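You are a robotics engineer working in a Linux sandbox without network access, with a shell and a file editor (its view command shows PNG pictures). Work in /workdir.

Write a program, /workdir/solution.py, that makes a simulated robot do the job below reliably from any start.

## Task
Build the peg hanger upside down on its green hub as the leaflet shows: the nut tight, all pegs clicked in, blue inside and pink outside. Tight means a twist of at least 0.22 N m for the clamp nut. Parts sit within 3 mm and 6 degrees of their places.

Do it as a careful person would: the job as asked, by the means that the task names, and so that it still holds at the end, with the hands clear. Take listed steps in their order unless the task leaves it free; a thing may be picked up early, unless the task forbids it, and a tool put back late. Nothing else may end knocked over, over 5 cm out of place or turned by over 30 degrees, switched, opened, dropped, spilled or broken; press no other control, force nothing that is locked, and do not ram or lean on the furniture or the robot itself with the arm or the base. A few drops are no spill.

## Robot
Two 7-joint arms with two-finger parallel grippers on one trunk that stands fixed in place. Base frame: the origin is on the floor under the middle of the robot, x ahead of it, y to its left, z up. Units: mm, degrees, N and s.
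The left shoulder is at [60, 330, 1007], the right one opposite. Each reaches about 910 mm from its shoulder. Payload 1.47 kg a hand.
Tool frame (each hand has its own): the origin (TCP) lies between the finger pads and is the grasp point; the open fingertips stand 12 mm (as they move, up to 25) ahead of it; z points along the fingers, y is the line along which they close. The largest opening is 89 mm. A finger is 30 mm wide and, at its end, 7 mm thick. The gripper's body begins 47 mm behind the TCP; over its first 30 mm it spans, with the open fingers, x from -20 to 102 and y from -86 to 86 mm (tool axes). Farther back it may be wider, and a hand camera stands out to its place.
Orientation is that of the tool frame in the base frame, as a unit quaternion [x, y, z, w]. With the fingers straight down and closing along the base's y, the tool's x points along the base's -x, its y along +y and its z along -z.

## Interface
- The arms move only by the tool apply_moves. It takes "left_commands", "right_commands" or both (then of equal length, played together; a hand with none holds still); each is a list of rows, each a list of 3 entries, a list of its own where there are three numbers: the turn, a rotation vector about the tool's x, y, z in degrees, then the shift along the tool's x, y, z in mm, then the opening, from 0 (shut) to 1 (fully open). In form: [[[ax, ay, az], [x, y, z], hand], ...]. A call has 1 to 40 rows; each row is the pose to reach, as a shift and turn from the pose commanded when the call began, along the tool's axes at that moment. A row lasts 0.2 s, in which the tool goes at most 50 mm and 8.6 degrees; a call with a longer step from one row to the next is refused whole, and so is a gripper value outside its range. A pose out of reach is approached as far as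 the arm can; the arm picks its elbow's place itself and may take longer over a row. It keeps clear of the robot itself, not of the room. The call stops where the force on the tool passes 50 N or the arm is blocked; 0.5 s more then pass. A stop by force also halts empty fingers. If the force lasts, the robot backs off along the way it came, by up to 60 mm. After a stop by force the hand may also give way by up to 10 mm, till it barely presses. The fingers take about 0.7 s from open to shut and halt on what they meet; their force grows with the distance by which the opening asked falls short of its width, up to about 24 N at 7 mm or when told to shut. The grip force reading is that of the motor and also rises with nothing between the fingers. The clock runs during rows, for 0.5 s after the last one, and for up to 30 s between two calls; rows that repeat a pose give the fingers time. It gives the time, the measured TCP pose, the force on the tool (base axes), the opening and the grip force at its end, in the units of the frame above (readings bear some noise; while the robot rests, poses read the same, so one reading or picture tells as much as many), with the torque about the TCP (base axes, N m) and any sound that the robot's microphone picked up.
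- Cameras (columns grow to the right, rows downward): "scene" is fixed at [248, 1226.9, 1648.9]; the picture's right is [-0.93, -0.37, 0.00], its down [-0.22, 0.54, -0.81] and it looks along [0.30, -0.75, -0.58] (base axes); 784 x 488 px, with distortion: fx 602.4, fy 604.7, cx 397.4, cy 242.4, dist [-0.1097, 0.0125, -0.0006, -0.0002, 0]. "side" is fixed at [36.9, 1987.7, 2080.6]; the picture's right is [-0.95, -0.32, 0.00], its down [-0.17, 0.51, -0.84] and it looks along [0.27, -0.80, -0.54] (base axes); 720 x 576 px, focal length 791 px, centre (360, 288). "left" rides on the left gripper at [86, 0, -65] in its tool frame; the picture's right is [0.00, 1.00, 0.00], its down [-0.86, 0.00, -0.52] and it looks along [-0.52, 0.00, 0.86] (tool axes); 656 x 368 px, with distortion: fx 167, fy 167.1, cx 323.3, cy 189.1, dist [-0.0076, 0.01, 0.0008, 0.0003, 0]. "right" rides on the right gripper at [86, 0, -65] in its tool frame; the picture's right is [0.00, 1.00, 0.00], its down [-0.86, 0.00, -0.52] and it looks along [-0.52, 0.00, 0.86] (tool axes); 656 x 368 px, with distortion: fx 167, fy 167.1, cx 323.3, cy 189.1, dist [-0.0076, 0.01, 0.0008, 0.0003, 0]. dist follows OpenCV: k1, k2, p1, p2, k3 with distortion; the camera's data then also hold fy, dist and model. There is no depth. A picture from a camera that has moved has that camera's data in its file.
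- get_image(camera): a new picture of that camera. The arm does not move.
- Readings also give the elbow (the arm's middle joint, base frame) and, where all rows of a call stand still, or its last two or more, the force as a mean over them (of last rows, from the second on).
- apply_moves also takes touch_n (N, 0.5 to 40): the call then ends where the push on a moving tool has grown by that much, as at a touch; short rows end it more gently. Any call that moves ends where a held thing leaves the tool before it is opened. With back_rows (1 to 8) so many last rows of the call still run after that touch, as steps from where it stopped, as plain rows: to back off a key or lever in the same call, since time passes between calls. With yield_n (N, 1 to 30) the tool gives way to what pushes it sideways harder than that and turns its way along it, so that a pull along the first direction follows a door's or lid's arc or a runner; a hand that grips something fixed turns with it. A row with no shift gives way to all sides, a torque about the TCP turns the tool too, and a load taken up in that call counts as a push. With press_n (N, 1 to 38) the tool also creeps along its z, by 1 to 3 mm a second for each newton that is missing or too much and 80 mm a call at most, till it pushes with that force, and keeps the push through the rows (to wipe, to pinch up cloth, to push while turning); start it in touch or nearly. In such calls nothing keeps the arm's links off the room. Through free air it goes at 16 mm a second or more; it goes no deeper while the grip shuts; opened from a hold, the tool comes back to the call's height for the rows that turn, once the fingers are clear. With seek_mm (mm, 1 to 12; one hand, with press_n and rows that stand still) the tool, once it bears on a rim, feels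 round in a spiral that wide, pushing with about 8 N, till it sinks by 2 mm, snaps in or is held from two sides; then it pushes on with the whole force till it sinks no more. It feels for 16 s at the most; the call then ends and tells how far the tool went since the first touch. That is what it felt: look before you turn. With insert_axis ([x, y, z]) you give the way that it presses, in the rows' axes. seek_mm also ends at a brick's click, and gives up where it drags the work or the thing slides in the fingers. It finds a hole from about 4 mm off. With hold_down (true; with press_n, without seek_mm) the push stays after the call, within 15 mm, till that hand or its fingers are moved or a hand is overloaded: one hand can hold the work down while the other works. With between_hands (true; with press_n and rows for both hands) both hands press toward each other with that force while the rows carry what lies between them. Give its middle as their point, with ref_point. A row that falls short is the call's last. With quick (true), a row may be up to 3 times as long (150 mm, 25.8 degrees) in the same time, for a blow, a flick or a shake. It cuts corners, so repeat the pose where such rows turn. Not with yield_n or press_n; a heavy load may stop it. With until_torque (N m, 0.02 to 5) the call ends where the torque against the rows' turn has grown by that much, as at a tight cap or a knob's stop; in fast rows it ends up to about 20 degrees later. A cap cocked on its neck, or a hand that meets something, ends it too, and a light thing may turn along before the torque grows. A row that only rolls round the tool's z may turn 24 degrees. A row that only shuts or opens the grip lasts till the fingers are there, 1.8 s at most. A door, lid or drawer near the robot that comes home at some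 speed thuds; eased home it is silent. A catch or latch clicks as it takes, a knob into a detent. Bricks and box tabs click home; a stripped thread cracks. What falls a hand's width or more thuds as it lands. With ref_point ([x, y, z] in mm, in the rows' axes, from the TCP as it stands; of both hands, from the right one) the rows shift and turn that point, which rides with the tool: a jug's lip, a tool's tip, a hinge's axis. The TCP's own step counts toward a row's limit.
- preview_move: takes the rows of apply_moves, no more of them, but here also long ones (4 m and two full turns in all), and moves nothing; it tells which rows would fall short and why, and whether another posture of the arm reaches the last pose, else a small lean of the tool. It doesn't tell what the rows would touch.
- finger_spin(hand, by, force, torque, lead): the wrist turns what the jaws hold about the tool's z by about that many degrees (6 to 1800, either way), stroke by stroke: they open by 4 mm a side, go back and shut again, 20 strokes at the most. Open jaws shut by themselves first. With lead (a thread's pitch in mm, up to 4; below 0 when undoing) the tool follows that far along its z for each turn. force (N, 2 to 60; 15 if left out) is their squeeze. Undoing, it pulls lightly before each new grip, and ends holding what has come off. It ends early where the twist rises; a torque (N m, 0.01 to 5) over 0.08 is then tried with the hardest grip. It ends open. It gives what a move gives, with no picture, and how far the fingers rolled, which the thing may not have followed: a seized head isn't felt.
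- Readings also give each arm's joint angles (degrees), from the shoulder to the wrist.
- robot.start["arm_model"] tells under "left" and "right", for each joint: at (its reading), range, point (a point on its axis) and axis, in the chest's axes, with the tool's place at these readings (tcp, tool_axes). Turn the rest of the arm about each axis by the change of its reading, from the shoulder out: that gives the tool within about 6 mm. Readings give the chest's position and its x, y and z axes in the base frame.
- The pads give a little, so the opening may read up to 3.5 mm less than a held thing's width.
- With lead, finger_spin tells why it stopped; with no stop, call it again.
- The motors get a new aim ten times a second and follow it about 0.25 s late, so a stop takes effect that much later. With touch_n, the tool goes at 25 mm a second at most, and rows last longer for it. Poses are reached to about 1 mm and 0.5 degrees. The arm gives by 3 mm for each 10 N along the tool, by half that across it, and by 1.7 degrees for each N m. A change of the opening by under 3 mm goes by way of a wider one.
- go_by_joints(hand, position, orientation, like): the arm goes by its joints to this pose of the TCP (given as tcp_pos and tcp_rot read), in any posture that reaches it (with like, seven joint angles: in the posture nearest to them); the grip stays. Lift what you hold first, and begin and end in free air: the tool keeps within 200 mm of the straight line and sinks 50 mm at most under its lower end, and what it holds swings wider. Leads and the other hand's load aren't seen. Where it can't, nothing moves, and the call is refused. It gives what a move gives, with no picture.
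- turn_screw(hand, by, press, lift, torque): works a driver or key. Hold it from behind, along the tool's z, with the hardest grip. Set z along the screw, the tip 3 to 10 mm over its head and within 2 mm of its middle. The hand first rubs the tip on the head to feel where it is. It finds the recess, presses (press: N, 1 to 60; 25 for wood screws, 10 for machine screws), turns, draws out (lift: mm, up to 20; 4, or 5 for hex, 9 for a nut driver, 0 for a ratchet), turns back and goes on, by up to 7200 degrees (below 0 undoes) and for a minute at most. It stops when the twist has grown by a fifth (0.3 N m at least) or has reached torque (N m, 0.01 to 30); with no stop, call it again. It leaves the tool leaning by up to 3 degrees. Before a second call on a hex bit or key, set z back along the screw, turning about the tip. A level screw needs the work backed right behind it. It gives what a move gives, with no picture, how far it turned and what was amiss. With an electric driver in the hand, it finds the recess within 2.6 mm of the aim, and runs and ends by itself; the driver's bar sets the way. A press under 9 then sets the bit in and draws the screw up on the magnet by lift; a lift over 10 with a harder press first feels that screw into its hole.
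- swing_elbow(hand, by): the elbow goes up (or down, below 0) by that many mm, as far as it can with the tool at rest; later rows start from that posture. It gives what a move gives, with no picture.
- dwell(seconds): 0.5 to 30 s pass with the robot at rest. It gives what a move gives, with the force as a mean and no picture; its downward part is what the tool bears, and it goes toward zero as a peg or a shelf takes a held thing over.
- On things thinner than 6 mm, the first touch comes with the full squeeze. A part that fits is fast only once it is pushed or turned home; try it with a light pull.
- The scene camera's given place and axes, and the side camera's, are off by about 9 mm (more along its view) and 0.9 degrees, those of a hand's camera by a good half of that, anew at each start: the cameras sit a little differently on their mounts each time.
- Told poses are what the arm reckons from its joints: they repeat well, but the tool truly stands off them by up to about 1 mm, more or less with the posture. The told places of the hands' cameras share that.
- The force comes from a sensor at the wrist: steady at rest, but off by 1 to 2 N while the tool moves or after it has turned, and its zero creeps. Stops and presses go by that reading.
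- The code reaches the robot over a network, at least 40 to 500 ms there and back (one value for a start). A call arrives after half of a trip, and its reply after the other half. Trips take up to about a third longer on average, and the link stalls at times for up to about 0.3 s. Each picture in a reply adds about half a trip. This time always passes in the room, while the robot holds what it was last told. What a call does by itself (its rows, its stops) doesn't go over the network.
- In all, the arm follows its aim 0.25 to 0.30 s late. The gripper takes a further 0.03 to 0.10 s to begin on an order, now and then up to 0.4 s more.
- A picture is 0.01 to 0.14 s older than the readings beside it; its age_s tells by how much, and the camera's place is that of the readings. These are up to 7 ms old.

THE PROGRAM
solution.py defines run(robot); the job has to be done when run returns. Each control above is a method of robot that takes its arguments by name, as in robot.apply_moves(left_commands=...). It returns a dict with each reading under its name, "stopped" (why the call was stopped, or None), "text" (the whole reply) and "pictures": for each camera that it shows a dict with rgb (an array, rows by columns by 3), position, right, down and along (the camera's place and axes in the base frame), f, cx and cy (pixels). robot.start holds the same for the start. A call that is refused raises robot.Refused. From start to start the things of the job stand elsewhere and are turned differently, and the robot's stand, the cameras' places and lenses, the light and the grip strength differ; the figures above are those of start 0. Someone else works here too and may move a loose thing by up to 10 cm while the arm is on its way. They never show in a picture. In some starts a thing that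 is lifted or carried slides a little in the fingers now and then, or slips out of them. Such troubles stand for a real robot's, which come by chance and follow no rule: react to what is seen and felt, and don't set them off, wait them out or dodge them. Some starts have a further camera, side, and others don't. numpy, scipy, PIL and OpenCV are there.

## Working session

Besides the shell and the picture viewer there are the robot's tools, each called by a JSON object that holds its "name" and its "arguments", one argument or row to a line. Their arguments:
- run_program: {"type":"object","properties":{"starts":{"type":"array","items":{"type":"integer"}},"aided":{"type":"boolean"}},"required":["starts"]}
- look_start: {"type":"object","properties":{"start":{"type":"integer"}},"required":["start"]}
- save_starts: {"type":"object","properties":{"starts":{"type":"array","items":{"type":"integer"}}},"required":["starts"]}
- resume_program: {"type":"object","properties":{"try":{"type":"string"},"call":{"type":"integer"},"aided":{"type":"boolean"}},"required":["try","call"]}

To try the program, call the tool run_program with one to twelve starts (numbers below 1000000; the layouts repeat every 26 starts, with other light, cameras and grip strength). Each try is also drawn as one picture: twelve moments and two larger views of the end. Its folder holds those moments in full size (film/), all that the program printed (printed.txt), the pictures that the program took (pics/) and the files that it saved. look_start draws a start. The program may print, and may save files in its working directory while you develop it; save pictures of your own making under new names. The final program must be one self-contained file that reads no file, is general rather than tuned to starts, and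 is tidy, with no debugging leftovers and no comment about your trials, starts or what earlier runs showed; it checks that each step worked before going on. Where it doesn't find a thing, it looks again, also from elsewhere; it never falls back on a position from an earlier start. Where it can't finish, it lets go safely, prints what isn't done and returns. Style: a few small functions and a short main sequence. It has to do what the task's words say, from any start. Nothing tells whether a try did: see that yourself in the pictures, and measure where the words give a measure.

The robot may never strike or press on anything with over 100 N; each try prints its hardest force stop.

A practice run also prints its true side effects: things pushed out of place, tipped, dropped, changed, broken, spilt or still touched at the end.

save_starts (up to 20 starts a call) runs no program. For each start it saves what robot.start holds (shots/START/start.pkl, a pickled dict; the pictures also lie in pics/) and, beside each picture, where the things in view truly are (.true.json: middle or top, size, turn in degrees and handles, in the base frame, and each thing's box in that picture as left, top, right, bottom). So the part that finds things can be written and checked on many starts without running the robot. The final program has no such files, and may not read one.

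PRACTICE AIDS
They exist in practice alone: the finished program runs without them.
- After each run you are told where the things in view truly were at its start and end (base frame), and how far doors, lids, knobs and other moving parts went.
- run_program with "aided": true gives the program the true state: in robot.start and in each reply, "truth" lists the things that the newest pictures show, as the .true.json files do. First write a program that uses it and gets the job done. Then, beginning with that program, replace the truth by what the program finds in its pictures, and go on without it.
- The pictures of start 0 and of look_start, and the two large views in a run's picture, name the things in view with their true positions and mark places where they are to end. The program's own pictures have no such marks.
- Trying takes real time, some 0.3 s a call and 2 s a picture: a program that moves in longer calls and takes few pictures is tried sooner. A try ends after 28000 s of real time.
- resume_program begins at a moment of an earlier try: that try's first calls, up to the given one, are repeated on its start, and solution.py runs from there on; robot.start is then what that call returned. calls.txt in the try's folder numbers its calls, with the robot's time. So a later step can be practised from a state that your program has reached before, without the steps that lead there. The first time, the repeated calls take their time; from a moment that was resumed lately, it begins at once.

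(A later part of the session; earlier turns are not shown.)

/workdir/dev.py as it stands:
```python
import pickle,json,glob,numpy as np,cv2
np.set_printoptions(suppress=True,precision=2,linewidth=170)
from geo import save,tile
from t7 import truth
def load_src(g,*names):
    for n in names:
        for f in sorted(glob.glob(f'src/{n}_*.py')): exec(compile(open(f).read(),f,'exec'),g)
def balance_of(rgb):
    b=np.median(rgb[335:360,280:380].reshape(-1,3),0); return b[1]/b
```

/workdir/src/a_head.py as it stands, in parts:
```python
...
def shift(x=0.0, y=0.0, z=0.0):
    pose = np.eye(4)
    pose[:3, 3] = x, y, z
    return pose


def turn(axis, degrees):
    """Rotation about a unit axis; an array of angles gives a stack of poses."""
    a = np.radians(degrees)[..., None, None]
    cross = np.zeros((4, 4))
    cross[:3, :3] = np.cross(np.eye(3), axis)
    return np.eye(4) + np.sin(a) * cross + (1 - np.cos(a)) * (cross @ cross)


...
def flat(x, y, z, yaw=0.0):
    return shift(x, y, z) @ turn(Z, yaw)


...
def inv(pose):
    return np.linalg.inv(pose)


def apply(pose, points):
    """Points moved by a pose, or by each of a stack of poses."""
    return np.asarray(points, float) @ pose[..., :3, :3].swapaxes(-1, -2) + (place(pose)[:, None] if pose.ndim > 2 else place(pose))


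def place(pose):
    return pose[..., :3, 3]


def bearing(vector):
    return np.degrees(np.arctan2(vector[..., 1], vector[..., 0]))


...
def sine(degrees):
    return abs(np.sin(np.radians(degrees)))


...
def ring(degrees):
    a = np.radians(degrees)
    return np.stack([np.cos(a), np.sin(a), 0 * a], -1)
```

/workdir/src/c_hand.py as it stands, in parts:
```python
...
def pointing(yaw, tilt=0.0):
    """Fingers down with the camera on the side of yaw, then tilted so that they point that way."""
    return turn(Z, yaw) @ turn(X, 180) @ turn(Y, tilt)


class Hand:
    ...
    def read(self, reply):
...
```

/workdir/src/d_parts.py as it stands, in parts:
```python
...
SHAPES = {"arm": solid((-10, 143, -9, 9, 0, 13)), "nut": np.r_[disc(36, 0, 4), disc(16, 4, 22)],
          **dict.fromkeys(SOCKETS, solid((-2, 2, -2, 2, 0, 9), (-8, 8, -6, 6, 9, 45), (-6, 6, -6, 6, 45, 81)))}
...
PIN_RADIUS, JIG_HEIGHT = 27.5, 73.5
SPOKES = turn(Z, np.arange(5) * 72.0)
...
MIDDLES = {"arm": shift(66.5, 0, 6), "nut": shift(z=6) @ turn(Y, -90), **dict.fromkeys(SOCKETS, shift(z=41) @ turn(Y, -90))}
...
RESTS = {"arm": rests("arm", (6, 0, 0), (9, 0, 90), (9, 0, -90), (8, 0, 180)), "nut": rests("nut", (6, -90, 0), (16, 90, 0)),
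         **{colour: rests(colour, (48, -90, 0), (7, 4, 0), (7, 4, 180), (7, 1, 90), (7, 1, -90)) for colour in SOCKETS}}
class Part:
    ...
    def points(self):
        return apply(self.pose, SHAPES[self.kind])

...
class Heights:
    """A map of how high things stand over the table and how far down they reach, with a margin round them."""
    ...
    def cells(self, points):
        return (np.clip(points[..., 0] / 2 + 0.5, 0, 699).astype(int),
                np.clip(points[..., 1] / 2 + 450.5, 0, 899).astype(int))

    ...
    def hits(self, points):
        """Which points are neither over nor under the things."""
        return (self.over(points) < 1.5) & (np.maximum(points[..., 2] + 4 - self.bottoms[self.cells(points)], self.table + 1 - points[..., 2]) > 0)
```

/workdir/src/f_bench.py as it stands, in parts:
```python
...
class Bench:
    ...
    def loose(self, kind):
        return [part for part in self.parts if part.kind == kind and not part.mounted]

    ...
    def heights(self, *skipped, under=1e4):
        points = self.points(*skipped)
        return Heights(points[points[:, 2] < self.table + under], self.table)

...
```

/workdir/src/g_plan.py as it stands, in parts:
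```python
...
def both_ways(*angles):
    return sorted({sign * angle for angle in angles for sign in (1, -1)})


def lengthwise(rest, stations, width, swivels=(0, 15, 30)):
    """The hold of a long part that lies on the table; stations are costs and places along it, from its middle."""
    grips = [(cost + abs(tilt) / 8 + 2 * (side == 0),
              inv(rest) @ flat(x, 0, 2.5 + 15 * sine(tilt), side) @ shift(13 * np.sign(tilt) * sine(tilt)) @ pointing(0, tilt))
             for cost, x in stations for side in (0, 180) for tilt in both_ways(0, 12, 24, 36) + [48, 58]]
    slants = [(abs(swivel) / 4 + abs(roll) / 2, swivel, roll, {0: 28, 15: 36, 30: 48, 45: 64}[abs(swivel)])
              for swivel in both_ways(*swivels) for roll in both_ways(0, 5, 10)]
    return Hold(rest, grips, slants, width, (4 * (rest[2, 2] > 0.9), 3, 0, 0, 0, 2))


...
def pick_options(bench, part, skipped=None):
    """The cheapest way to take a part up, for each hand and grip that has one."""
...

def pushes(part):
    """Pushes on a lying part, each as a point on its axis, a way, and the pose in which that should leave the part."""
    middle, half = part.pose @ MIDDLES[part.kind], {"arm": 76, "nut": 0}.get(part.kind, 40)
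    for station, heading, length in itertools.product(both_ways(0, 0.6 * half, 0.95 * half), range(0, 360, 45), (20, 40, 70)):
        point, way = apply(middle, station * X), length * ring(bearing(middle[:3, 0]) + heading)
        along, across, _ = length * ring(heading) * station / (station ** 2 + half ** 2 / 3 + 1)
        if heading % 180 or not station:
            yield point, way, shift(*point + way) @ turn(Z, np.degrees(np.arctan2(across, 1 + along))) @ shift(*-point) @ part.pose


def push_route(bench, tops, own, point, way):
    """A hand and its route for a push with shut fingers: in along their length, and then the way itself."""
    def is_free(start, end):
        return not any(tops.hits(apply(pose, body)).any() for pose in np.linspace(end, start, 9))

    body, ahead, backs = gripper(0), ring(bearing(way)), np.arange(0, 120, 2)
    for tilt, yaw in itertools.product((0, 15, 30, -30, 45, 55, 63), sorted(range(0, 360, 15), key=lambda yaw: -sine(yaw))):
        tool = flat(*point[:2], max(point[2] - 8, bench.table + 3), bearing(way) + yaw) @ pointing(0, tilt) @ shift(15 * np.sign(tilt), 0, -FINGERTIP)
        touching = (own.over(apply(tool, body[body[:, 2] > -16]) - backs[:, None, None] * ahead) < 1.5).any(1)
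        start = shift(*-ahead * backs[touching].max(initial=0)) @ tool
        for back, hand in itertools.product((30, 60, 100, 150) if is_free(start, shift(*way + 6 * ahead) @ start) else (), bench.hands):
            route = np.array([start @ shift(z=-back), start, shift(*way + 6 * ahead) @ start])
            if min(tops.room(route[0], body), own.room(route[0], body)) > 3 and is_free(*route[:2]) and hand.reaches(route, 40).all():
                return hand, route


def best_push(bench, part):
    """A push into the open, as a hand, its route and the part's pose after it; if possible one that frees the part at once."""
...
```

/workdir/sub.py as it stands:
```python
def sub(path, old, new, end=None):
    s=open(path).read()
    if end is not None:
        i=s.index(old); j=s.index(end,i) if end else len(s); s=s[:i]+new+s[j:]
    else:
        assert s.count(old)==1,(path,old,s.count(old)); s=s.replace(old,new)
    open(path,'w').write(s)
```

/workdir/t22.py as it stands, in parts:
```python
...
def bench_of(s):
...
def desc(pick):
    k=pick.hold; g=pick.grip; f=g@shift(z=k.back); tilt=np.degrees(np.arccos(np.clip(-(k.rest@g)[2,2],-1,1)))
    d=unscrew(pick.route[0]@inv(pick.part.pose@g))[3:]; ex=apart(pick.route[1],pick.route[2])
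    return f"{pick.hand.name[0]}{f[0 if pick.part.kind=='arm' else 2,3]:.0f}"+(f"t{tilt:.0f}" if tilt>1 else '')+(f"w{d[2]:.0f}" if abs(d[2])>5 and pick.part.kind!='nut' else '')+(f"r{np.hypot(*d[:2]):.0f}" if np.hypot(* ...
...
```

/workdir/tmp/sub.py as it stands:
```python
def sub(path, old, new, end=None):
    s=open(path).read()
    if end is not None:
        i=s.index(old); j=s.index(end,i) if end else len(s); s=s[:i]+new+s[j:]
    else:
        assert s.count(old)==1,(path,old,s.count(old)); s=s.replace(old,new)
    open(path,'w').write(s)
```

View /workdir/runs/034_start60/film.png

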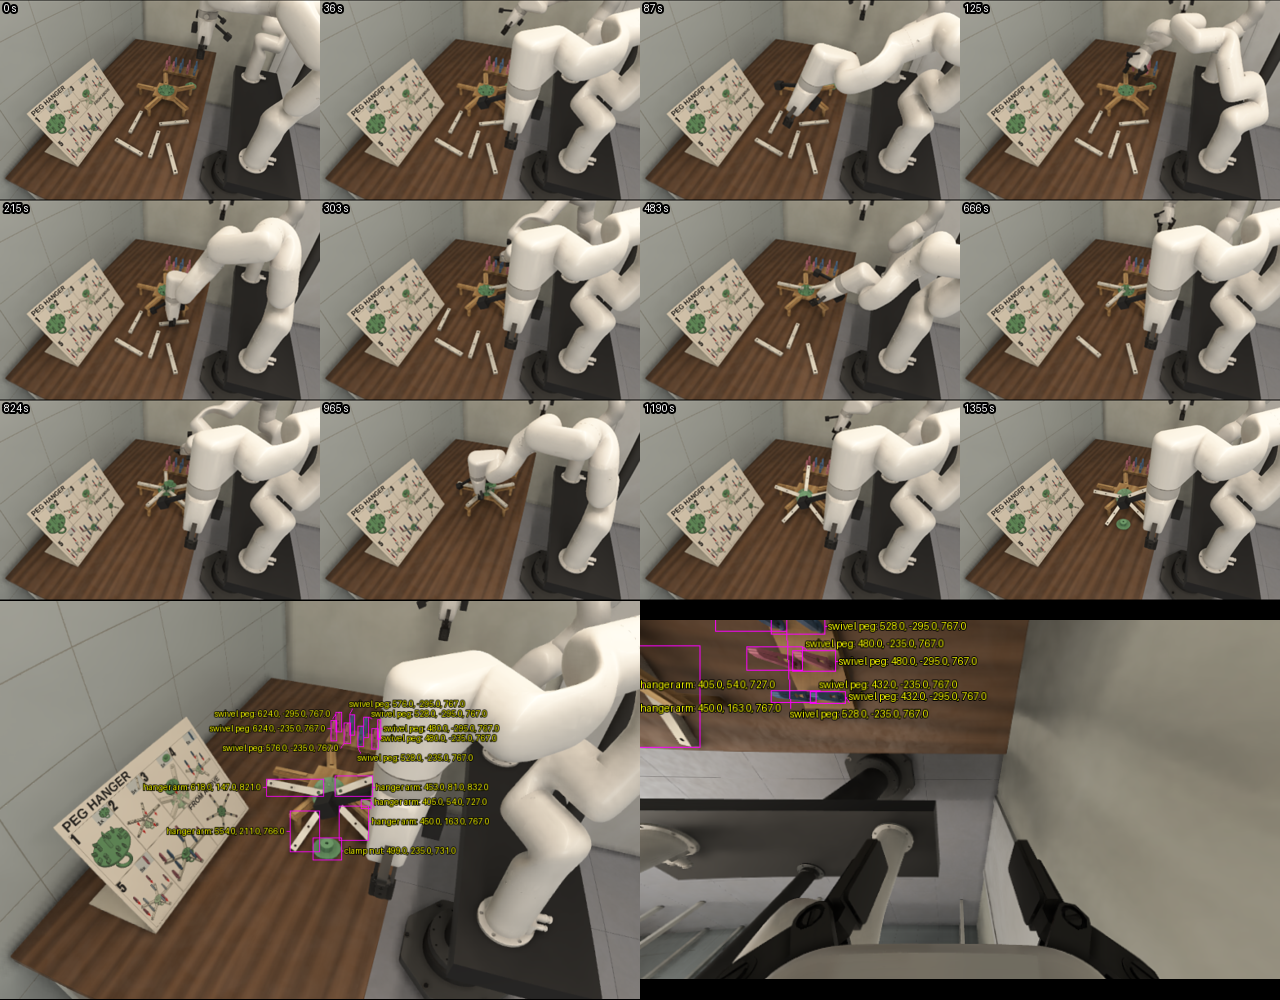

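```bash
cd /workdir; sed -n 600,682p runs/034_start60/trace.txt | grep -v "pic \(left\|right\) \(9[0-9]\|10[0-9]\)x" | sed -n '1,18p;56,90p' | cut -c1-260; grep -h -B3 "finge l\|finge r" runs/03[234]_start*/trace.txt | grep -B1 "finge" | grep "touch_n': 3\|press" | grep -v "w 4[0-9]" | cut -c1-200 | head -50
```

```text
     blue [432, -295]; blue [575, -295]; blue [528, -295]; blue [528, -235]; blue [431, -235]; pink [575, -235]; pink [623, -295]; pink [479, -295]; pink [623, -235]; pink [479, -235]; nut [530, 16]
   # PLAN nut rest 0 cost 0 left at [530.7  17.6 812. ] grip [0.  0.  6.5] tilt 0 side 0 slant [-0.  0.  0.] exit [0. 0. 0.] goal None
535 1006.3 go_by l   [523.3, 22.8, 905.0] F [-0.4, 0.0, 0.1] w 88.9  cpu 3.0
536 1008.3 go_by l   [522.4, 13.7, 908.0] F [-0.1, 0.2, -0.6] w 88.9  
537 1010.4 go_by l   [522.9, 6.1, 912.4] F [-0.1, 0.0, -0.3] w 88.9  
538 1012.5 go_by l   [525.5, 1.1, 920.3] F [-0.4, -0.1, -0.3] w 88.9  
539 1014.2 apply l 4r  [525.9, 1.8, 872.1] F [0.0, -0.1, -0.5] w 46.5  
540 pic left 110 
   # last look nut [-0.26, 0.11, 0.0, 0.0, -0.0, 0.0] [0.44, 0.56] False ERR [-0.   1.   0.7] yaw -69.1 tilt 16
541 1017.4 apply l 8r {'touch_n': 5} [529.0, 9.8, 841.3] F [-0.2, 0.2, 0.4] w 46.5  
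542 1019.4 apply l 1r  [528.9, 9.6, 841.7] F [0.1, 0.3, 0.0] w 32.9  
543 1022.4 apply l 10r  [526.6, 5.7, 920.8] F [-0.1, 0.0, 0.0] w 32.5  
544 1024.8 go_by l   [499.6, -37.9, 892.2] F [-0.4, 0.1, 0.0] w 32.5  
545 1026.9 go_by l   [470.4, -77.6, 867.1] F [0.1, -0.2, -0.2] w 32.5  
546 1029.1 go_by l   [439.2, -113.9, 842.9] F [0.1, 0.0, -0.3] w 32.5  
   # DROP nut [439.2, -113.9, 842.9]
547 1030.7 apply l 3r  [427.0, -124.4, 834.4] F [0.0, -0.2, -0.1] w 57.7  
548 1032.2 apply l 1r  [426.8, -124.7, 833.8] F [0.0, 0.2, 0.3] w 0.0  
   # survey 375 MB 
     nut [432, -118]; blue [575, -295]; blue [431, -295]; blue [527, -295]; blue [528, -235]; blue [431, -235]; pink [623, -295]; pink [623, -234]; pink [575, -234]; pink [479, -295]; pink [479, -235]
   # PLAN nut rest 0 cost 0 left at [ 432.1 -118.   720.4] grip [0.  0.  6.5] tilt 0 side 0 slant [  0.   0. -15.] exit [0. 0. 0.] goal [542.5  50.5 805.9   0. ]
585 1101.7 go_by r   [429.7, -447.7, 965.0] F [0.3, 0.6, 0.8] w 88.9 ['JOINTS [6.0, -0.0, -6.0, 0.0, -0.0, -0.0, 0.0]'] cpu 5.2
586 1103.9 go_by r   [329.7, -520.3, 1056.6] F [0.9, 0.4, 1.5] w 88.9  
587 1106.7 go_by l   [529.4, 268.4, 979.1] F [-0.3, 0.1, 0.2] w 88.9 ['JOINTS [-5.0, -0.0, 5.0, 0.0, 0.0, 0.0, 0.0]'] 
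588 1109.5 go_by l   [432.6, -116.7, 831.3] F [-0.1, 0.2, -0.1] w 88.9  
589 1112.2 apply l 4r  [431.4, -119.3, 782.9] F [-0.2, 0.1, 0.0] w 46.5  
590 pic left 119 
   # last look nut [0.29, 0.69, 0.0, 0.0, 0.0, 0.0] [0.83, 0.56] False ERR [-0.6  0.7  0.4] yaw -122.0 tilt 0
591 1115.6 apply l 9r {'touch_n': 5} [432.3, -117.7, 750.7] F [-0.1, -0.3, 0.0] w 46.5  
592 1117.2 apply l 1r  [432.4, -117.4, 750.9] F [0.4, -0.1, 0.1] w 33.2  
593 1120.2 apply l 10r  [431.8, -117.1, 830.7] F [0.0, 0.1, -0.2] w 33.2  
594 1121.8 apply l 2r  [432.5, -117.1, 875.6] F [0.0, 0.3, -0.2] w 33.2  
595 1124.2 go_by l   [542.9, 50.4, 876.1] F [-0.2, -0.2, -0.2] w 32.9  
596 1126.6 apply l 3r  [542.6, 50.4, 853.2] F [-0.2, 0.0, 0.0] w 32.5  
597 pic left 120 
   # in hand nut ERR [-0.5  0.4  4.7] yaw -144.0 tilt 0
   # host [0.1, -0.24, 0.0, 0.0, 0.0, -0.0] [[0.24, 0.0, 0.0, 0.0, 0.0, 0.03]]
598 1129.2 apply l 10r {'touch_n': 3} [542.4, 50.1, 849.0] F [-0.4, 0.1, 0.4] w 32.5 ['stopped in row 5 (left hand): TOUCH'] 
599 1146.8 apply l 3r {'press_n': 3, 'seek_mm': 3} [541.9, 50.6, 849.0] F [-0.2, -0.5, 3.4] w 32.5 ['the left tool went since the first touch: [-0.5, 0.4, 0.0]'] 
600 1148.2 apply l 2r  [541.1, 51.5, 866.0] F [-0.2, 0.0, -1.8] w 32.5  
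601 1149.8 apply l 1r  [541.6, 50.6, 881.0] F [-0.2, 0.3, -1.9] w 32.5  
602 1151.7 go_by l   [536.1, 193.7, 864.6] F [0.4, 0.2, -0.5] w 0.0 ['stopped (left hand): the held thing left the tool', 'JOINTS [6.0, -0.0, -0.0, -0.0, -3.0, -4.0, 6.0]'] 
   # TROUBLE a part slipped out of the fingers
603 1153.5 apply l 3r  [536.4, 196.3, 923.4] F [-0.2, -0.1, -0.1] w 0.0  
604 1155.3 go_by l   [509.1, 221.0, 915.5] F [-0.2, -0.2, -0.3] w 0.0  
605 1157.2 go_by l   [440.9, 221.2, 924.5] F [0.0, 0.4, -0.2] w 0.0  
414 707.0 apply l 9r {'touch_n': 3} [641.7, 99.6, 844.9] F [0.1, -1.1, 0.3] w 33.4 ['stopped in row 7 (left hand): TOUCH'] 
416 749.9 apply l 1r {'touch_n': 3} [641.2, 100.7, 841.7] F [0.5, -0.1, -0.2] w 50.9  
418 801.3 apply l 2r {'touch_n': 3} [642.0, 100.7, 840.0] F [-0.1, 0.0, 0.2] w 50.9  
420 852.5 apply l 1r {'touch_n': 3} [641.4, 101.0, 838.6] F [-0.2, -0.3, -0.2] w 50.9  
239 416.0 apply l 9r {'touch_n': 3} [642.9, 49.7, 844.4] F [-0.1, 0.2, 0.3] w 32.4 ['stopped in row 7 (left hand): TOUCH'] 
316 535.3 apply r 10r {'touch_n': 3} [692.8, 0.8, 844.1] F [-0.2, 0.0, 0.4] w 32.5 ['stopped in row 8 (right hand): TOUCH'] 
436 792.3 apply l 9r {'touch_n': 3} [643.7, 50.8, 845.4] F [0.1, -0.3, 0.1] w 33.5 ['stopped in row 7 (left hand): TOUCH'] 
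438 836.2 apply l 2r {'touch_n': 3} [643.6, 51.0, 842.8] F [0.0, -0.4, -0.2] w 50.4  
440 888.2 apply l 2r {'touch_n': 3} [644.4, 51.6, 839.7] F [-0.3, -0.2, 0.1] w 50.4  
442 940.2 apply l 1r {'touch_n': 3} [644.4, 51.7, 838.2] F [0.0, -0.1, 0.1] w 50.4  
411 702.4 apply l 10r {'touch_n': 3} [643.9, 50.9, 845.0] F [0.7, -0.6, -0.1] w 33.7 ['stopped in row 7 (left hand): TOUCH'] 
413 746.0 apply l 1r {'touch_n': 3} [643.3, 50.8, 842.3] F [0.1, -0.1, 0.1] w 50.4  
284 470.0 apply l 3r {'press_n': 3, 'seek_mm': 3} [539.6, 0.9, 844.3] F [1.9, -1.2, -1.5] w 33.5 ['the left tool went since the first touch: [-1.3, 1.2, 0.4]'] 
286 512.9 apply l 2r {'touch_n': 3} [541.2, -0.3, 841.6] F [0.1, -0.1, 0.5] w 50.3  
288 563.7 apply l 2r {'touch_n': 3} [540.2, -0.0, 839.4] F [0.3, -0.2, -0.4] w 50.3  
322 540.9 apply l 3r {'press_n': 3, 'seek_mm': 3} [694.1, 98.6, 844.9] F [0.2, 0.7, 0.4] w 32.8 ['the left tool went since the first touch: [-0.6, 0.9, -6.8]', 'stopped in row 3 (left hand): it sank a
318 623.7 apply r 10r {'touch_n': 3} [693.5, -50.7, 844.5] F [-0.4, 0.0, 0.1] w 32.4 ['stopped in row 7 (right hand): TOUCH'] 
254 450.7 apply l 10r {'touch_n': 3} [641.8, 50.1, 844.1] F [0.4, -0.1, 0.5] w 33.8 ['stopped in row 9 (left hand): TOUCH'] 
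256 494.3 apply l 2r {'touch_n': 3} [640.2, 50.7, 841.0] F [-0.1, 0.0, 0.0] w 50.8  
258 546.2 apply l 2r {'touch_n': 3} [640.8, 50.2, 839.2] F [0.0, -0.1, 0.0] w 50.8  
260 598.8 apply l 3r {'touch_n': 3} [641.5, 50.7, 837.0] F [0.2, 0.0, 0.2] w 50.8  
310 578.2 apply l 9r {'touch_n': 3} [692.6, 0.6, 843.8] F [0.0, -0.2, 0.6] w 33.6 ['stopped in row 7 (left hand): TOUCH'] 
312 621.1 apply l 1r {'touch_n': 3} [692.8, 0.1, 842.0] F [0.1, 0.0, 0.0] w 50.8  
314 673.3 apply l 2r {'touch_n': 3} [693.4, 0.3, 838.8] F [-0.1, 0.1, 0.0] w 50.8  
316 725.5 apply l 2r {'touch_n': 3} [692.4, 0.4, 836.5] F [0.0, -0.1, 0.3] w 50.8  
242 375.5 apply l 10r {'touch_n': 3} [643.3, 150.7, 844.6] F [-0.5, 0.4, 0.1] w 34.1 ['stopped in row 8 (left hand): TOUCH'] 
244 418.6 apply l 1r {'touch_n': 3} [643.9, 150.2, 842.7] F [-0.1, 0.0, 0.1] w 50.7  
246 469.8 apply l 1r {'touch_n': 3} [643.1, 149.8, 840.1] F [0.2, 0.1, -0.2] w 50.7  
248 520.7 apply l 1r {'touch_n': 3} [642.5, 151.2, 837.4] F [-0.5, 0.2, 0.3] w 50.7  
338 516.1 apply l 10r {'touch_n': 3} [442.6, 51.3, 843.2] F [-0.1, -0.1, 0.2] w 32.7 ['stopped in row 7 (left hand): TOUCH'] 
239 382.8 apply l 11r {'touch_n': 3} [642.0, -0.7, 842.9] F [0.3, 0.1, 0.2] w 32.5 ['stopped in row 9 (left hand): TOUCH'] 
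606 1180.2 apply l 10r {'touch_n': 3} [542.6, 50.2, 843.6] F [0.0, -0.2, 0.5] w 33.2 ['stopped in row 7 (left hand): TOUCH'] 
610 1275.9 apply l 2r {'touch_n': 3} [542.9, 50.6, 839.0] F [0.0, -0.1, 0.0] w 50.4  
612 1328.6 apply l 2r {'touch_n': 3} [542.3, 51.3, 836.6] F [0.3, 0.3, 0.1] w 50.4  
418 792.1 apply r 9r {'touch_n': 3} [692.4, 0.3, 843.6] F [-0.3, -0.4, 0.8] w 32.5 ['stopped in row 8 (right hand): TOUCH'] 
359 595.8 apply l 3r {'press_n': 3, 'seek_mm': 3} [643.8, 48.9, 844.3] F [0.2, -0.5, 0.7] w 33.6 ['the left tool went since the first touch: [-1.1, 0.5, -7.0]', 'stopped in row 3 (left hand): it sank 
361 638.7 apply l 2r {'touch_n': 3} [644.3, 49.3, 841.1] F [0.1, 0.1, -0.2] w 50.8  
363 690.1 apply l 2r {'touch_n': 3} [643.8, 48.9, 838.7] F [0.0, 0.1, 0.0] w 50.8  
365 741.6 apply l 1r {'touch_n': 3} [644.1, 48.8, 837.4] F [0.0, -0.2, 0.2] w 50.8  
448 795.2 apply l 3r {'press_n': 3, 'seek_mm': 3} [641.1, 149.8, 842.4] F [-0.3, 0.2, 0.9] w 33.7 ['the left tool went since the first touch: [-1.0, 0.4, -7.1]', 'stopped in row 3 (left hand): it sank
450 837.5 apply l 1r {'touch_n': 3} [641.7, 149.4, 839.5] F [0.1, -0.3, 0.2] w 50.4  
452 889.4 apply l 2r {'touch_n': 3} [641.5, 149.4, 837.6] F [0.3, 0.3, 0.2] w 50.4  
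454 940.8 apply l 1r {'touch_n': 3} [641.5, 149.4, 835.7] F [0.3, -0.1, 0.4] w 50.0  
376 600.7 apply l 10r {'touch_n': 3} [643.4, 49.0, 844.2] F [0.5, -0.2, 0.2] w 33.5 ['stopped in row 8 (left hand): TOUCH'] 
378 643.4 apply l 2r {'touch_n': 3} [642.9, 49.3, 840.8] F [-0.1, 0.0, 0.3] w 50.4  
380 695.0 apply l 1r {'touch_n': 3} [642.8, 49.1, 839.1] F [-0.3, -0.1, -0.1] w 50.1  
347 663.6 apply l 3r {'press_n': 3, 'seek_mm': 3} [593.2, 1.8, 844.9] F [-1.9, -2.6, 3.1] w 32.4 ['the left tool went since the first touch: [0.6, 1.8, 0.2]'] 
562 1005.4 apply l 3r {'press_n': 3, 'seek_mm': 3} [440.4, 50.2, 844.6] F [0.8, -1.7, 2.2] w 33.3 ['the left tool went since the first touch: [-1.4, 1.0, 0.1]'] 
305 549.8 apply l 3r {'press_n': 3, 'seek_mm': 3} [692.1, 0.8, 843.8] F [-3.3, 1.5, 2.8] w 33.5 ['the left tool went since the first touch: [-0.1, -0.4, -0.1]'] 
307 593.0 apply l 2r {'touch_n': 3} [692.6, 1.7, 841.3] F [0.1, -0.3, -0.4] w 50.4  
```

```bash
cd /workdir; grep -n "#" runs/034_start64/trace.txt | cut -c1-200 | grep -v "host\|in hand\|sits" | head -24; sed -n 107,126p runs/034_start64/trace.txt | cut -c1-200; echo; grep -n "#" runs/034_start83/trace.txt | cut -c1-200 | sed -n '/PLAN nut/,$p' | grep -v "survey\|fits" | head -60; cat t59.py t22.py
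```

```text
180:   # survey 265 MB [643.31, 49.74, 794.48, 0.0, 0.0, 0.03] [array([-7.2, -1.3, -9.4, -0.1,  0.4, -0.1]), array([-1.9, -6. ,  0.8, -0.2,  0.2, -0.8])] 
182:   # NUDGE arm [733.52, 112.44, 726.98] [728.66, 144.63, 726.98] left [0.26, 0.0, -0.97] [766.08, 158.39, 780.03] [773.85, 158.5, 751.05] [750.3, 198.01, 751.05]
206:   # fits [(2.9, 0), (2.7, 0), (2.1, 3), (1.9, 3), (1.1, 3), (1.0, 3)] [0.16, 0.36, 0.46, 0.52, 0.22]
207:   # fine 0.7 True rest 0 ERR [-0.4 -0.2  1. ] yaw 0.6 tilt 0
208:   # PLAN arm rest 0 cost 2 left at [546.8 214.6 721. ] grip [44.7 -0.   5.6] tilt 12 side 180 slant [-0. -0. -0.] exit [-17.3  10.    0. ] goal [670.8  49.8 794.5   0. ]
212:   # last look arm [-0.3, -0.57, 0.0, 0.0, 0.0, 0.04] [0.74, 1.0, 1.0, 1.0] 1 ERR [-1.  -0.5  1. ] yaw 0.2 tilt 0
233:   # PLAN arm rest 0 cost 0 left at [485.  186.2 721. ] grip [52.   0.   2.5] tilt 0 side 180 slant [0. 0. 0.] exit [0. 0. 0.] goal [651.8  75.9 794.5  72. ]
239:   # last look arm [-0.7, -0.12, 0.0, 0.0, 0.0, -0.18] [0.78, 1.0, 1.0, 1.0] 1 ERR [ 0.6 -1.5  1. ] yaw 0.4 tilt 0
256:   # PLAN arm rest 0 cost 0 left at [631.4 393.1 721. ] grip [52.   0.   2.5] tilt 0 side 180 slant [-0.  0.  0.] exit [0. 0. 0.] goal [621.1  65.9 794.5 144. ]
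265:   # last look arm [-0.0, 0.0, 0.0, 0.0, 0.0, -0.0] [0.0, 0.0, 0.0, 0.0] -0.9 ERR [-24.7 -45.    1. ] yaw -7.8 tilt 0
284:   # fits [(4.3, 0), (2.1, 3), (1.5, 1), (1.1, 0), (1.0, 2), (0.9, 2)] [0.38, 0.27, 0.94, 1.0, 0.44]
285:   # fine 0.74 True rest 0 ERR [ 0.6 -0.3  1. ] yaw -0.4 tilt 0
286:   # PLAN arm rest 0 cost 0 left at [660.4 450.2 721. ] grip [52.   0.   2.5] tilt 0 side 180 slant [-0.  0.  0.] exit [0. 0. 0.] goal [651.8  23.6 794.5 -72. ]
290:   # last look arm [-0.7, -0.29, 0.0, 0.0, 0.0, 0.03] [0.74, 1.0, 1.0, 1.0] 1 ERR [-0.1 -0.1  1. ] yaw -0.4 tilt 0
306:   # PLAN arm rest 0 cost 0 left at [485.5 553.6 721. ] grip [52.   0.   2.5] tilt 0 side 180 slant [0. 0. 0.] exit [0. 0. 0.] goal [621.1  65.9 794.5 144. ]
312:   # last look arm [0.05, -0.79, 0.0, 0.0, 0.0, 0.06] [0.72, 1.0, 1.0, 1.0] 1 ERR [0.4 0.5 1. ] yaw 0.5 tilt 0
318:   # DROP arm [568.0, 335.3, 860.3]
321:   # TROUBLE a part slipped out of the fingers
356:   # survey 277 MB 
358:   # PLAN arm rest 0 cost 0 left at [616.5 353.2 721. ] grip [52.   0.   2.5] tilt 0 side 180 slant [0. 0. 0.] exit [0. 0. 0.] goal [621.1  65.9 794.5 144. ]
365:   # last look arm [0.01, -0.1, 0.0, 0.0, 0.0, 0.22] [0.83, 1.0, 1.0, 1.0] 1 ERR [ 0.4 -0.2  1. ] yaw 0.5 tilt 0
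381:   # TROUBLE no hanger arm is found within reach
416:   # survey 277 MB 
418:   # TROUBLE no hanger arm is found within reach
107 pic right 25 
108 160.1 apply r 2r  [605.6, -376.5, 926.4] F [0.9, -0.2, -0.6] w 88.9  cpu 8.7
109 161.8 go_by r   [642.0, -341.7, 867.9] F [1.0, 0.1, 0.2] w 88.9  
110 163.4 go_by r   [691.8, -268.1, 874.2] F [1.1, -0.1, -0.3] w 88.9  
111 165.8 go_by r   [709.7, -122.5, 926.8] F [1.1, -0.2, -0.2] w 88.9  
112 167.9 apply r 3r  [708.5, -120.2, 871.2] F [1.1, 0.2, -0.1] w 88.9  
113 pic right 26 
114 169.4 go_by r   [672.4, -393.7, 890.7] F [0.7, -0.3, 0.0] w 88.9  
115 pic right 27 
116 171.3 go_by r   [649.4, -363.6, 854.3] F [1.1, 0.0, 0.0] w 88.9  
117 173.1 go_by r   [600.5, -370.4, 854.9] F [0.9, 0.1, -0.1] w 88.9  
118 174.9 go_by r   [540.5, -401.0, 901.2] F [0.4, 0.2, 0.3] w 88.9  
119 pic right 28 
120 176.8 go_by r   [547.0, -352.5, 890.2] F [0.4, 0.0, -0.4] w 88.9  
121 178.6 go_by r   [551.6, -301.7, 882.2] F [0.7, 0.0, -0.2] w 88.9  
122 180.3 go_by r   [554.4, -249.0, 877.3] F [0.9, -0.3, -0.3] w 88.9  
123 182.1 go_by r   [554.1, -196.6, 874.1] F [1.0, -0.1, -0.6] w 88.9  
124 183.8 go_by r   [552.4, -143.2, 875.7] F [0.4, 0.4, 0.1] w 88.9  
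125 185.6 go_by r   [547.8, -89.9, 881.1] F [0.7, 0.2, -0.4] w 88.9  
126 pic right 29 

616:   # PLAN nut rest 0 cost 0 left at [473.3 -94.2 720.4] grip [0.  0.  6.5] tilt 0 side 0 slant [0. 0. 0.] exit [0. 0. 0.] goal [542.3 100.3 805.9   0. ]
621:   # last look nut [-1.7, 0.09, 0.0, 0.0, 0.0, 0.0] [0.81, 0.56] False ERR [-1.4 -0.1  0.4] yaw -87.0 tilt 0
627:   # DROP nut [502.9, -36.8, 877.0]
630:   # TROUBLE a part slipped out of the fingers
668:   # PLAN nut rest 0 cost 8 left at [514.7 -11.1 720.4] grip [ 0.  0. 14.] tilt 30 side 0 slant [ 0. -0. 60.] exit [0. 0. 0.] goal None
676:   # last look nut [-0.51, -0.73, 0.0, 0.0, 0.0, 0.0] [0.61, 0.5] False ERR [-0.8  0.2  0.4] yaw -77.0 tilt 0
684:   # DROP nut [489.1, 191.9, 885.9]
687:   # TROUBLE a part slipped out of the fingers
794:   # coarse nut 0.88 ERR [-0.5  0.7  0.7] yaw 88.9 tilt 180
819:   # fine 0.79 True rest 1 ERR [-1.1  0.1  0.4] yaw -91.7 tilt 180
822:   # TROUBLE no clamp nut is found within reach
924:   # coarse nut 0.88 ERR [-0.1  0.2  0.8] yaw 88.0 tilt 180
947:   # fine 0.78 True rest 1 ERR [-1.   0.2  0.4] yaw -44.4 tilt 180
950:   # TROUBLE no clamp nut is found within reach
1052:   # coarse nut 0.88 ERR [-0.1  0.2  0.7] yaw 88.5 tilt 180
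1076:   # fine 0.79 True rest 1 ERR [-1.1  0.1  0.4] yaw 6.1 tilt 180
1079:   # TROUBLE no clamp nut is found within reach
1183:   # coarse nut 0.88 ERR [0.2 0.4 0.7] yaw 88.4 tilt 180
1206:   # fine 0.79 True rest 1 ERR [-1.   0.2  0.4] yaw -36.5 tilt 180
1209:   # TROUBLE no clamp nut is found within reach
1312:   # coarse nut 0.88 ERR [-0.1  0.3  0.8] yaw 87.8 tilt 180
1335:   # fine 0.78 True rest 1 ERR [-0.8 -0.   0.4] yaw 110.1 tilt 180
1338:   # TROUBLE no clamp nut is found within reach
1441:   # coarse nut 0.88 ERR [0.3 0.5 0.8] yaw 88.2 tilt 180
1464:   # fine 0.78 True rest 1 ERR [-0.8  0.2  0.4] yaw -123.7 tilt 180
1467:   # TROUBLE no clamp nut is found within reach
1570:   # coarse nut 0.88 ERR [-0.4  0.3  0.6] yaw 81.8 tilt 180
1595:   # fine 0.79 True rest 1 ERR [-1.   0.2  0.4] yaw -126.8 tilt 180
# nudge planner dry run: real drop places + random ones; predicted outcomes with noise
from t22 import *
from t50 import case
rng=np.random.default_rng(int(sys.argv[2])); N=int(sys.argv[3]); ok=bad=0
for s in range(N):
    s=int(rng.integers(26)); kind=rng.choice(sys.argv[1].split()); b,part,goals=case(s,kind,rng); t=time.time()
    if b.from_edge(part.middle())<10: continue
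    line=f'{s} {kind} r{part.rest()} {(part.middle()-place(b.hub.pose))[:2].round().astype(int).tolist()} y{bearing((part.pose@MIDDLES[kind])[:3,0]):.0f}'
    for k in range(5):
        picks=pick_options(b,part)
        if picks: line+=f' PICK {min(p.cost for p in picks.values()):.0f}'; break
        r=best_push(b,part)
        if not r: line+=' STUCK'; break
        hand,route,pose=r; line+=f' |{hand.name[0]} t{np.degrees(np.arcsin(route[0][2,0])):.0f}'
        part.pose=pose; part.pose=about(shift(*part.middle()),flat(*rng.normal(0,4,2),0,rng.normal(0,8)))@pose
        line+=f'>{(part.middle()-place(b.hub.pose))[:2].round().astype(int).tolist()}'
    good='PICK' in line; ok+=good; bad+=not good
    if k or not good: print(line,f'{time.time()-t:.0f}s',flush=True)
print(ok,bad)
# offline dry run of the planner on true layouts
from dev import *
load_src(globals(),'a','b','c','d','e','e2','f','g')
import time,sys
COL='blue blue pink blue blue blue pink pink pink pink'.split()  # by (x, y): near first, right row first
COL=['blue','blue','pink','pink','blue','blue','blue','pink','pink','pink']
def bench_of(s):
    class R: start=pickle.load(open(f'shots/{s}/start.pkl','rb'))
    R.start.setdefault('stopped',None); R.start.setdefault('text','')
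    b=Bench(R); th,h=truth(s); hub=flat(h[0]+.5,h[1],793.5); b.hub,b.table=Part('hub',hub),720.
    for t in th:
        c=t['centre']
        if t['name']=='hanger arm': b.parts.append(Part('arm',flat(c[0],c[1],720,t['yaw'])@shift(-66.5)))
        if t['name']=='clamp nut': b.parts.append(Part('nut',flat(c[0],c[1],720)))
    pg=sorted({tuple(t['centre'][:2]) for t in th if t['name']=='swivel peg'}); rc=place(hub)[:2]-[14.5,315]
    for k,(dx,dy) in enumerate(itertools.product(range(-96,97,48),(-30,30))): b.parts.append(Part(COL[k],flat(rc[0]+dx,rc[1]+dy,727)))
    pad=solid((-24,24,-24,24,0,16))
    b.fixed=np.concatenate([apply(hub,JIG)]+[pad+[*place(p.pose)[:2],720] for p in b.parts if p.kind in SOCKETS])
    x,y=place(hub)[:2]; b.outline=ConvexHull([[x-220,y-620],[x+450,y-620],[x+450,y+680],[x-220,y+680]]).equations; b.tall=np.zeros((0,3)); b.holes=[p.pose for p in b.parts if p.kind in SOCKETS]
    return b
def goals_of(b,name):
    if name=='arm': return [Goal(b.hub,k@shift(PIN_RADIUS),[(0,0)]) for k in SPOKES]
    if name=='nut': return [Goal(b.hub,shift(z=12),[(abs(y)/90,y) for y in range(-180,180,15)])]
    return [Goal(p,shift(SOCKETS[name],0,5.5),[(abs(y)/3,y+h) for y in both_ways(0,20,45,70) for h in(0,180)]) for p in b.parts if p.kind=='arm']
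def desc(pick):
    k=pick.hold; g=pick.grip; f=g@shift(z=k.back); tilt=np.degrees(np.arccos(np.clip(-(k.rest@g)[2,2],-1,1)))
    d=unscrew(pick.route[0]@inv(pick.part.pose@g))[3:]; ex=apart(pick.route[1],pick.route[2])
    return f"{pick.hand.name[0]}{f[0 if pick.part.kind=='arm' else 2,3]:.0f}"+(f"t{tilt:.0f}" if tilt>1 else '')+(f"w{d[2]:.0f}" if abs(d[2])>5 and pick.part.kind!='nut' else '')+(f"r{np.hypot(*d[:2]):.0f}" if np.hypot(*d[:2])>1 else '')+(f"x{ex:.0f}" if ex else '')
if __name__=='__main__':
  for s in map(int,sys.argv[1:]):
    b=bench_of(s); t=time.time(); line=f'{s} {place(b.hub.pose)[:2].round()}'
    for name in COUNTS:
        goals=goals_of(b,name); line+=' |'
        for _ in range(9):
            if not goals: break
            pk={p:pick_options(b,p) for p in b.loose(name)}
            if not all(pk.values()): line+=' BLOCKED'
            try: pick,goal,off=next_move(b,name,pk,goals)
            except Trouble as e: line+=' FAIL'; break
            line+=' '+desc(pick); h=pick.hand
            if off is None:
                h.held,h.hold,h.grip,h.pose=pick.part,pick.hold,pick.grip,pick.route[-1]; pick.part.pose=h.pose@inv(h.grip); p=free_spot(b,h,goals); h.held=None
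                if p is None: line+='NOSPOT'; break
                pick.part.pose=p; line+=f'>{(place(p)-place(b.hub.pose))[:2].round()}'
            else:
                pick.part.pose=goal.host.pose@off; pick.part.mounted=True; goals=[g for g in goals if g is not goal]
                y=abs((bearing(off[:3,0])+90)%180-90)
                if name in SOCKETS and y>1: line+=f'y{y:.0f}'
    print(line,f'{time.time()-t:.0f}s',flush=True)
```

```bash
cd /workdir; export OMP_NUM_THREADS=1; cat t50.py | head -30; cat > t78.py <<'E'
from t22 import *
def mk(s,kind,c,yaw,rest):
    b=bench_of(s); arms=b.loose('arm')
    n=4 if kind=='arm' else 5
    part=b.loose(kind)[-1]; part.pose=flat(c[0],c[1],720,yaw)@RESTS[kind][rest]
    k=[0,1,2,4,3]
    for j,a in enumerate(arms[:n]): a.pose=b.hub.pose@SPOKES[k[j]]@shift(PIN_RADIUS); a.mounted=True
    return b,part
if __name__=='__main__':
  for args in ((12,'arm',(726,115),85,0),(12,'arm',(733,113),76,0),(5,'nut',(556,210),0,1)):
    b,part=mk(*args); print(args,len(pick_options(b,part)))
    tops, own, shape = b.heights(part), Heights(part.points(), b.table - 9), SHAPES[part.kind][::3]
    tall = ndimage.gaussian_filter(np.float32(tops.tops > b.table + 45), 25)
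    crowding = lambda pose: np.quantile(tall[tops.cells(apply(pose, shape))], 0.2)
    rubs = lambda pose: tops.hits(apply(shift(z=2) @ pose, shape)).mean()
    for point,way,pose in pushes(part):
        r=push_route(b,tops,own,point,way)
        if r: print((point-place(b.hub.pose))[:2].round(),way[:2].round(),'crowd',round(crowding(pose)/crowding(part.pose),2),'rub',round(max(rubs(pose),rubs((pose+part.pose)/2)),2),'picks',len(pick_options(b,Part(part.kind,pose),part)),'tilt',round(np.degrees(np.arccos(-r[1][0][2,2]))),flush=True)
E
time python t78.py
```

```text
# planner dry run for strays: random lying parts between pick place and goal
from t22 import *
import t22
def case(s,kind,rng):
    b=bench_of(s); hub=b.hub.pose
    arms=[p for p in b.parts if p.kind=='arm']; n=5 if kind!='arm' else rng.integers(5)
    for p,k in list(zip(arms,SPOKES[rng.permutation(5)]))[:n]: p.pose=hub@k@shift(PIN_RADIUS); p.mounted=True
    if kind in SOCKETS:
        p=b.loose('nut')[0]; p.pose=hub@shift(z=12); p.mounted=True
        for c in SOCKETS:
            m=5 if c!=kind and kind=='pink' else rng.integers(5) if c==kind else 0
            for p,a in list(zip(b.loose(c),arms))[:m]: p.pose=a.pose@shift(SOCKETS[c],0,5); p.mounted=True
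    part=b.loose(kind)[-1]; goals=[g for g in goals_of(b,kind) if all(apart(p.pose,g.host.pose@g.offset)>20 for p in b.parts if p.mounted and p.kind==kind)]
    others=b.points(part); tree=KDTree(others); src=part.middle()
    for _ in range(200):
        g=goals[rng.integers(len(goals))]; f=rng.uniform(0,1); c=src*(1-f)+place(g.host.pose@g.offset)*f+rng.normal(0,45,3)
        part.pose=flat(c[0],c[1],720,rng.uniform(0,360))@RESTS[kind][rng.integers(int(kind!='arm'),len(RESTS[kind]))]
        if tree.query(part.points())[0].min()>3: break
    return b,part,goals
if __name__=='__main__':
  rng=np.random.default_rng(int(sys.argv[2]))
  for s in range(int(sys.argv[3])):
    s=s%26; kind=rng.choice(sys.argv[1].split()); b,part,goals=case(s,kind,rng); t=time.time()
    line=f'{s} {kind} rest{part.rest()} {(part.middle()-place(b.hub.pose))[:2].round()} g{len(goals)}'
    for _ in range(3):
        picks=pick_options(b,part); ways=[cheapest(picks,place_options(b,kind,g)) for g in goals]; j=int(np.argmin([w[0] for w in ways])); cost,pick,off=ways[j]
        if pick is None: line+=' NOPICK'; break
        line+=' '+desc(pick); h=pick.hand; h.held,h.hold,h.grip,h.pose,h.width=part,pick.hold,pick.grip,pick.route[-1],pick.hold.width; rest=part.rest(); part.pose=h.pose@inv(h.grip)
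        if off is None:
            p=free_spot(b,h,goals); h.held=None
(12, 'arm', (726, 115), 85, 0) 0
[84. 65.] [ -2. -20.] crowd 1.25 rub 0.0 picks 0 tilt 0
[84. 65.] [ -3. -40.] crowd 1.58 rub 0.0 picks 0 tilt 0
[84. 65.] [ -6. -70.] crowd 1.87 rub 0.0 picks 0 tilt 0
[ 87. 110.] [-20.   2.] crowd 1.3 rub 0.01 picks 0 tilt 0
[ 87. 110.] [-15. -13.] crowd 1.43 rub 0.0 picks 0 tilt 0
[ 90. 137.] [-20.   2.] crowd 1.23 rub 0.0 picks 0 tilt 0
[ 90. 137.] [-15. -13.] crowd 1.35 rub 0.0 picks 0 tilt 0
[ 90. 137.] [ 13. -15.] crowd 0.99 rub 0.0 picks 0 tilt 63
(12, 'arm', (733, 113), 76, 0) 2
[90. 63.] [ -5. -19.] crowd 1.35 rub 0.0 picks 0 tilt 0
[90. 63.] [-10. -39.] crowd 1.81 rub 0.0 picks 0 tilt 0
[90. 63.] [-17. -68.] crowd 2.5 rub 0.0 picks 0 tilt 0
[102. 107.] [-10.  17.] crowd 1.02 rub 0.0 picks 0 tilt 15
[102. 107.] [-19.   5.] crowd 1.35 rub 0.0 picks 0 tilt 15
[102. 107.] [-17. -10.] crowd 1.52 rub 0.0 picks 0 tilt 15
[108. 133.] [-10.  17.] crowd 0.98 rub 0.0 picks 0 tilt 15
[108. 133.] [-19.   5.] crowd 1.27 rub 0.0 picks 0 tilt 15
[108. 133.] [-17. -10.] crowd 1.42 rub 0.0 picks 0 tilt 15
[108. 133.] [ 10. -17.] crowd 1.06 rub 0.0 picks 0 tilt 0
[108. 133.] [ 21. -34.] crowd 1.14 rub 0.0 picks 7 tilt 0
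[108. 133.] [19. -5.] crowd 0.76 rub 0.0 picks 20 tilt 63
(5, 'nut', (556, 210), 0, 1) 0
[ 14. 110.] [20.  0.] crowd 1.01 rub 0.05 picks 0 tilt 30
[ 14. 110.] [40.  0.] crowd 0.91 rub 0.05 picks 0 tilt 55
[ 14. 110.] [ -0. -20.] crowd 1.29 rub 0.0 picks 0 tilt 45
[ 14. 110.] [ -0. -40.] crowd 1.62 rub 0.0 picks 0 tilt 45
[ 14. 110.] [ -0. -70.] crowd 2.11 rub 0.05 picks 0 tilt 55
[ 14. 110.] [ 14. -14.] crowd 1.21 rub 0.0 picks 0 tilt 0
[ 14. 110.] [ 28. -28.] crowd 1.32 rub 0.0 picks 0 tilt 30
real	2m13.158s
user	2m11.495s
sys	0m0.183s
```

```bash
cd /workdir; export OMP_NUM_THREADS=1; python - <<'E'
from sub import sub
s=open('src/g_plan.py').read()
s=s.replace('''    grips = [(cost + abs(tilt) / 8 + 2 * (side == 0),
              inv(rest) @ flat(x, 0, 2.5 + 15 * sine(tilt), side) @ shift(13 * np.sign(tilt) * sine(tilt)) @ pointing(0, tilt))
             for cost, x in stations for side in (0, 180) for tilt in both_ways(0, 12, 24, 36) + [48, 58]]''','''    leans = [(tilt, 0) for tilt in both_ways(0, 12, 24, 36) + [48, 58]] + [(0, 4.5)]
    grips = [(cost + abs(tilt) / 8 + higher + 2 * (side == 0),
              inv(rest) @ flat(x, 0, 2.5 + 15 * sine(tilt) + higher, side) @ shift(13 * np.sign(tilt) * sine(tilt)) @ pointing(0, tilt))
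             for cost, x in stations for side in (0, 180) for tilt, higher in leans]''')
a=s.index('def pushes(part):'); b=s.index('def push_route(')
s=s[:a]+'''def pushes(part):
    """Pushes on a lying part, each as a point on it, a way, and the pose in which that should leave the part."""
    middle, half = part.pose @ MIDDLES[part.kind], {"arm": 76, "nut": 0}.get(part.kind, 40)
    for station, heading, length in itertools.product(both_ways(0, 0.6 * half, 0.95 * half), range(0, 360, 90 if half else 30), (20, 40, 70)):
        point, way = apply(middle, station * X) + (1 if part.kind == "arm" else -4) * Z, length * ring(bearing(middle[:3, 0]) + heading)
        swing = np.degrees(np.arctan(length * ring(heading)[1] * station / (station ** 2 + half ** 2 / 3 + 1)))
        if heading % 180 or not station:
            yield point, way, shift(*point + way) @ turn(Z, swing) @ shift(*-point) @ part.pose


'''+s[b:]
s=s.replace('''flat(*point[:2], max(point[2] - 8, bench.table + 3), bearing(way) + yaw)''','''flat(*point, bearing(way) + yaw)''')
open('src/g_plan.py','w').write(s)
E
cat >> t78.py <<'E'
E
cat > t79.py <<'E'
from t78 import *
rng=np.random.default_rng(0)
for s,c,yaw in ((12,(733,113),76),(12,(726,115),85)):
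  for n in (0,4):
    out=[]
    for k in range(5):
        b,part=mk(s,'arm',c+rng.normal(0,1,2),yaw+rng.normal(0,.5),0)
        if not n: b.parts=[p for p in b.parts if not p.mounted]
        pk=pick_options(b,part); r=not pk and best_push(b,part)
        out.append(desc(min(pk.values(),key=lambda p:p.cost))+f'/{len(pk)}' if pk else f"push{np.degrees(np.arccos(-r[1][0][2,2])):.0f}:{(place(r[1][2])-place(r[1][1]))[:2].round()}" if r else 'STUCK')
    print(s,c,n,out,flush=True)
E
(time python t79.py) 2>&1 & python t78.py > tmp/o1; wait; cat tmp/o1
```

```text
12 (733, 113) 0 ['l139t12w-29r5x39/4', 'l139t12w-29r5x39/4', 'l142w-45x60/5', 'l139t12w-43r10x57/2', 'l142w-45x40/2']
12 (733, 113) 4 ['l139t12w-43r10x57/2', 'l142w-45r10x58/2', 'l129t12w-43r10x77/2', 'l142w-45x80/2', 'l139t12w-43r10x57/2']
12 (726, 115) 0 ['STUCK', 'STUCK', 'STUCK', 'STUCK', 'STUCK']
12 (726, 115) 4 ['STUCK', 'STUCK', 'STUCK', 'STUCK', 'STUCK']

real	1m31.262s
user	1m29.557s
sys	0m0.341s
(12, 'arm', (726, 115), 85, 0) 0
[84. 65.] [ -2. -20.] crowd 1.25 rub 0.0 picks 0 tilt 0
[84. 65.] [ -3. -40.] crowd 1.58 rub 0.0 picks 0 tilt 0
[84. 65.] [ -6. -70.] crowd 1.87 rub 0.0 picks 0 tilt 0
[ 87. 110.] [-20.   2.] crowd 1.3 rub 0.01 picks 0 tilt 0
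[ 90. 137.] [-20.   2.] crowd 1.23 rub 0.0 picks 0 tilt 0
(12, 'arm', (733, 113), 76, 0) 2
[90. 63.] [ -5. -19.] crowd 1.35 rub 0.0 picks 0 tilt 0
[90. 63.] [-10. -39.] crowd 1.81 rub 0.0 picks 0 tilt 0
[90. 63.] [-17. -68.] crowd 2.5 rub 0.0 picks 0 tilt 0
[102. 107.] [-19.   5.] crowd 1.35 rub 0.0 picks 0 tilt 15
[108. 133.] [-19.   5.] crowd 1.27 rub 0.0 picks 0 tilt 15
[108. 133.] [19. -5.] crowd 0.76 rub 0.0 picks 32 tilt 63
(5, 'nut', (556, 210), 0, 1) 0
[ 14. 110.] [20.  0.] crowd 1.01 rub 0.05 picks 0 tilt 30
[ 14. 110.] [40.  0.] crowd 0.91 rub 0.05 picks 0 tilt 55
[ 14. 110.] [17. 10.] crowd 0.9 rub 0.08 picks 0 tilt 63
[ 14. 110.] [35. 20.] crowd 0.75 rub 0.2 picks 0 tilt 63
[ 14. 110.] [ -0. -20.] crowd 1.29 rub 0.0 picks 0 tilt 45
[ 14. 110.] [ -0. -40.] crowd 1.62 rub 0.0 picks 0 tilt 55
[ 14. 110.] [ -0. -70.] crowd 2.11 rub 0.05 picks 0 tilt 63
[ 14. 110.] [ 10. -17.] crowd 1.27 rub 0.0 picks 0 tilt 15
[ 14. 110.] [ 20. -35.] crowd 1.46 rub 0.0 picks 0 tilt 45
[ 14. 110.] [ 17. -10.] crowd 1.13 rub 0.01 picks 0 tilt 0
[ 14. 110.] [ 35. -20.] crowd 1.16 rub 0.01 picks 0 tilt 15
```

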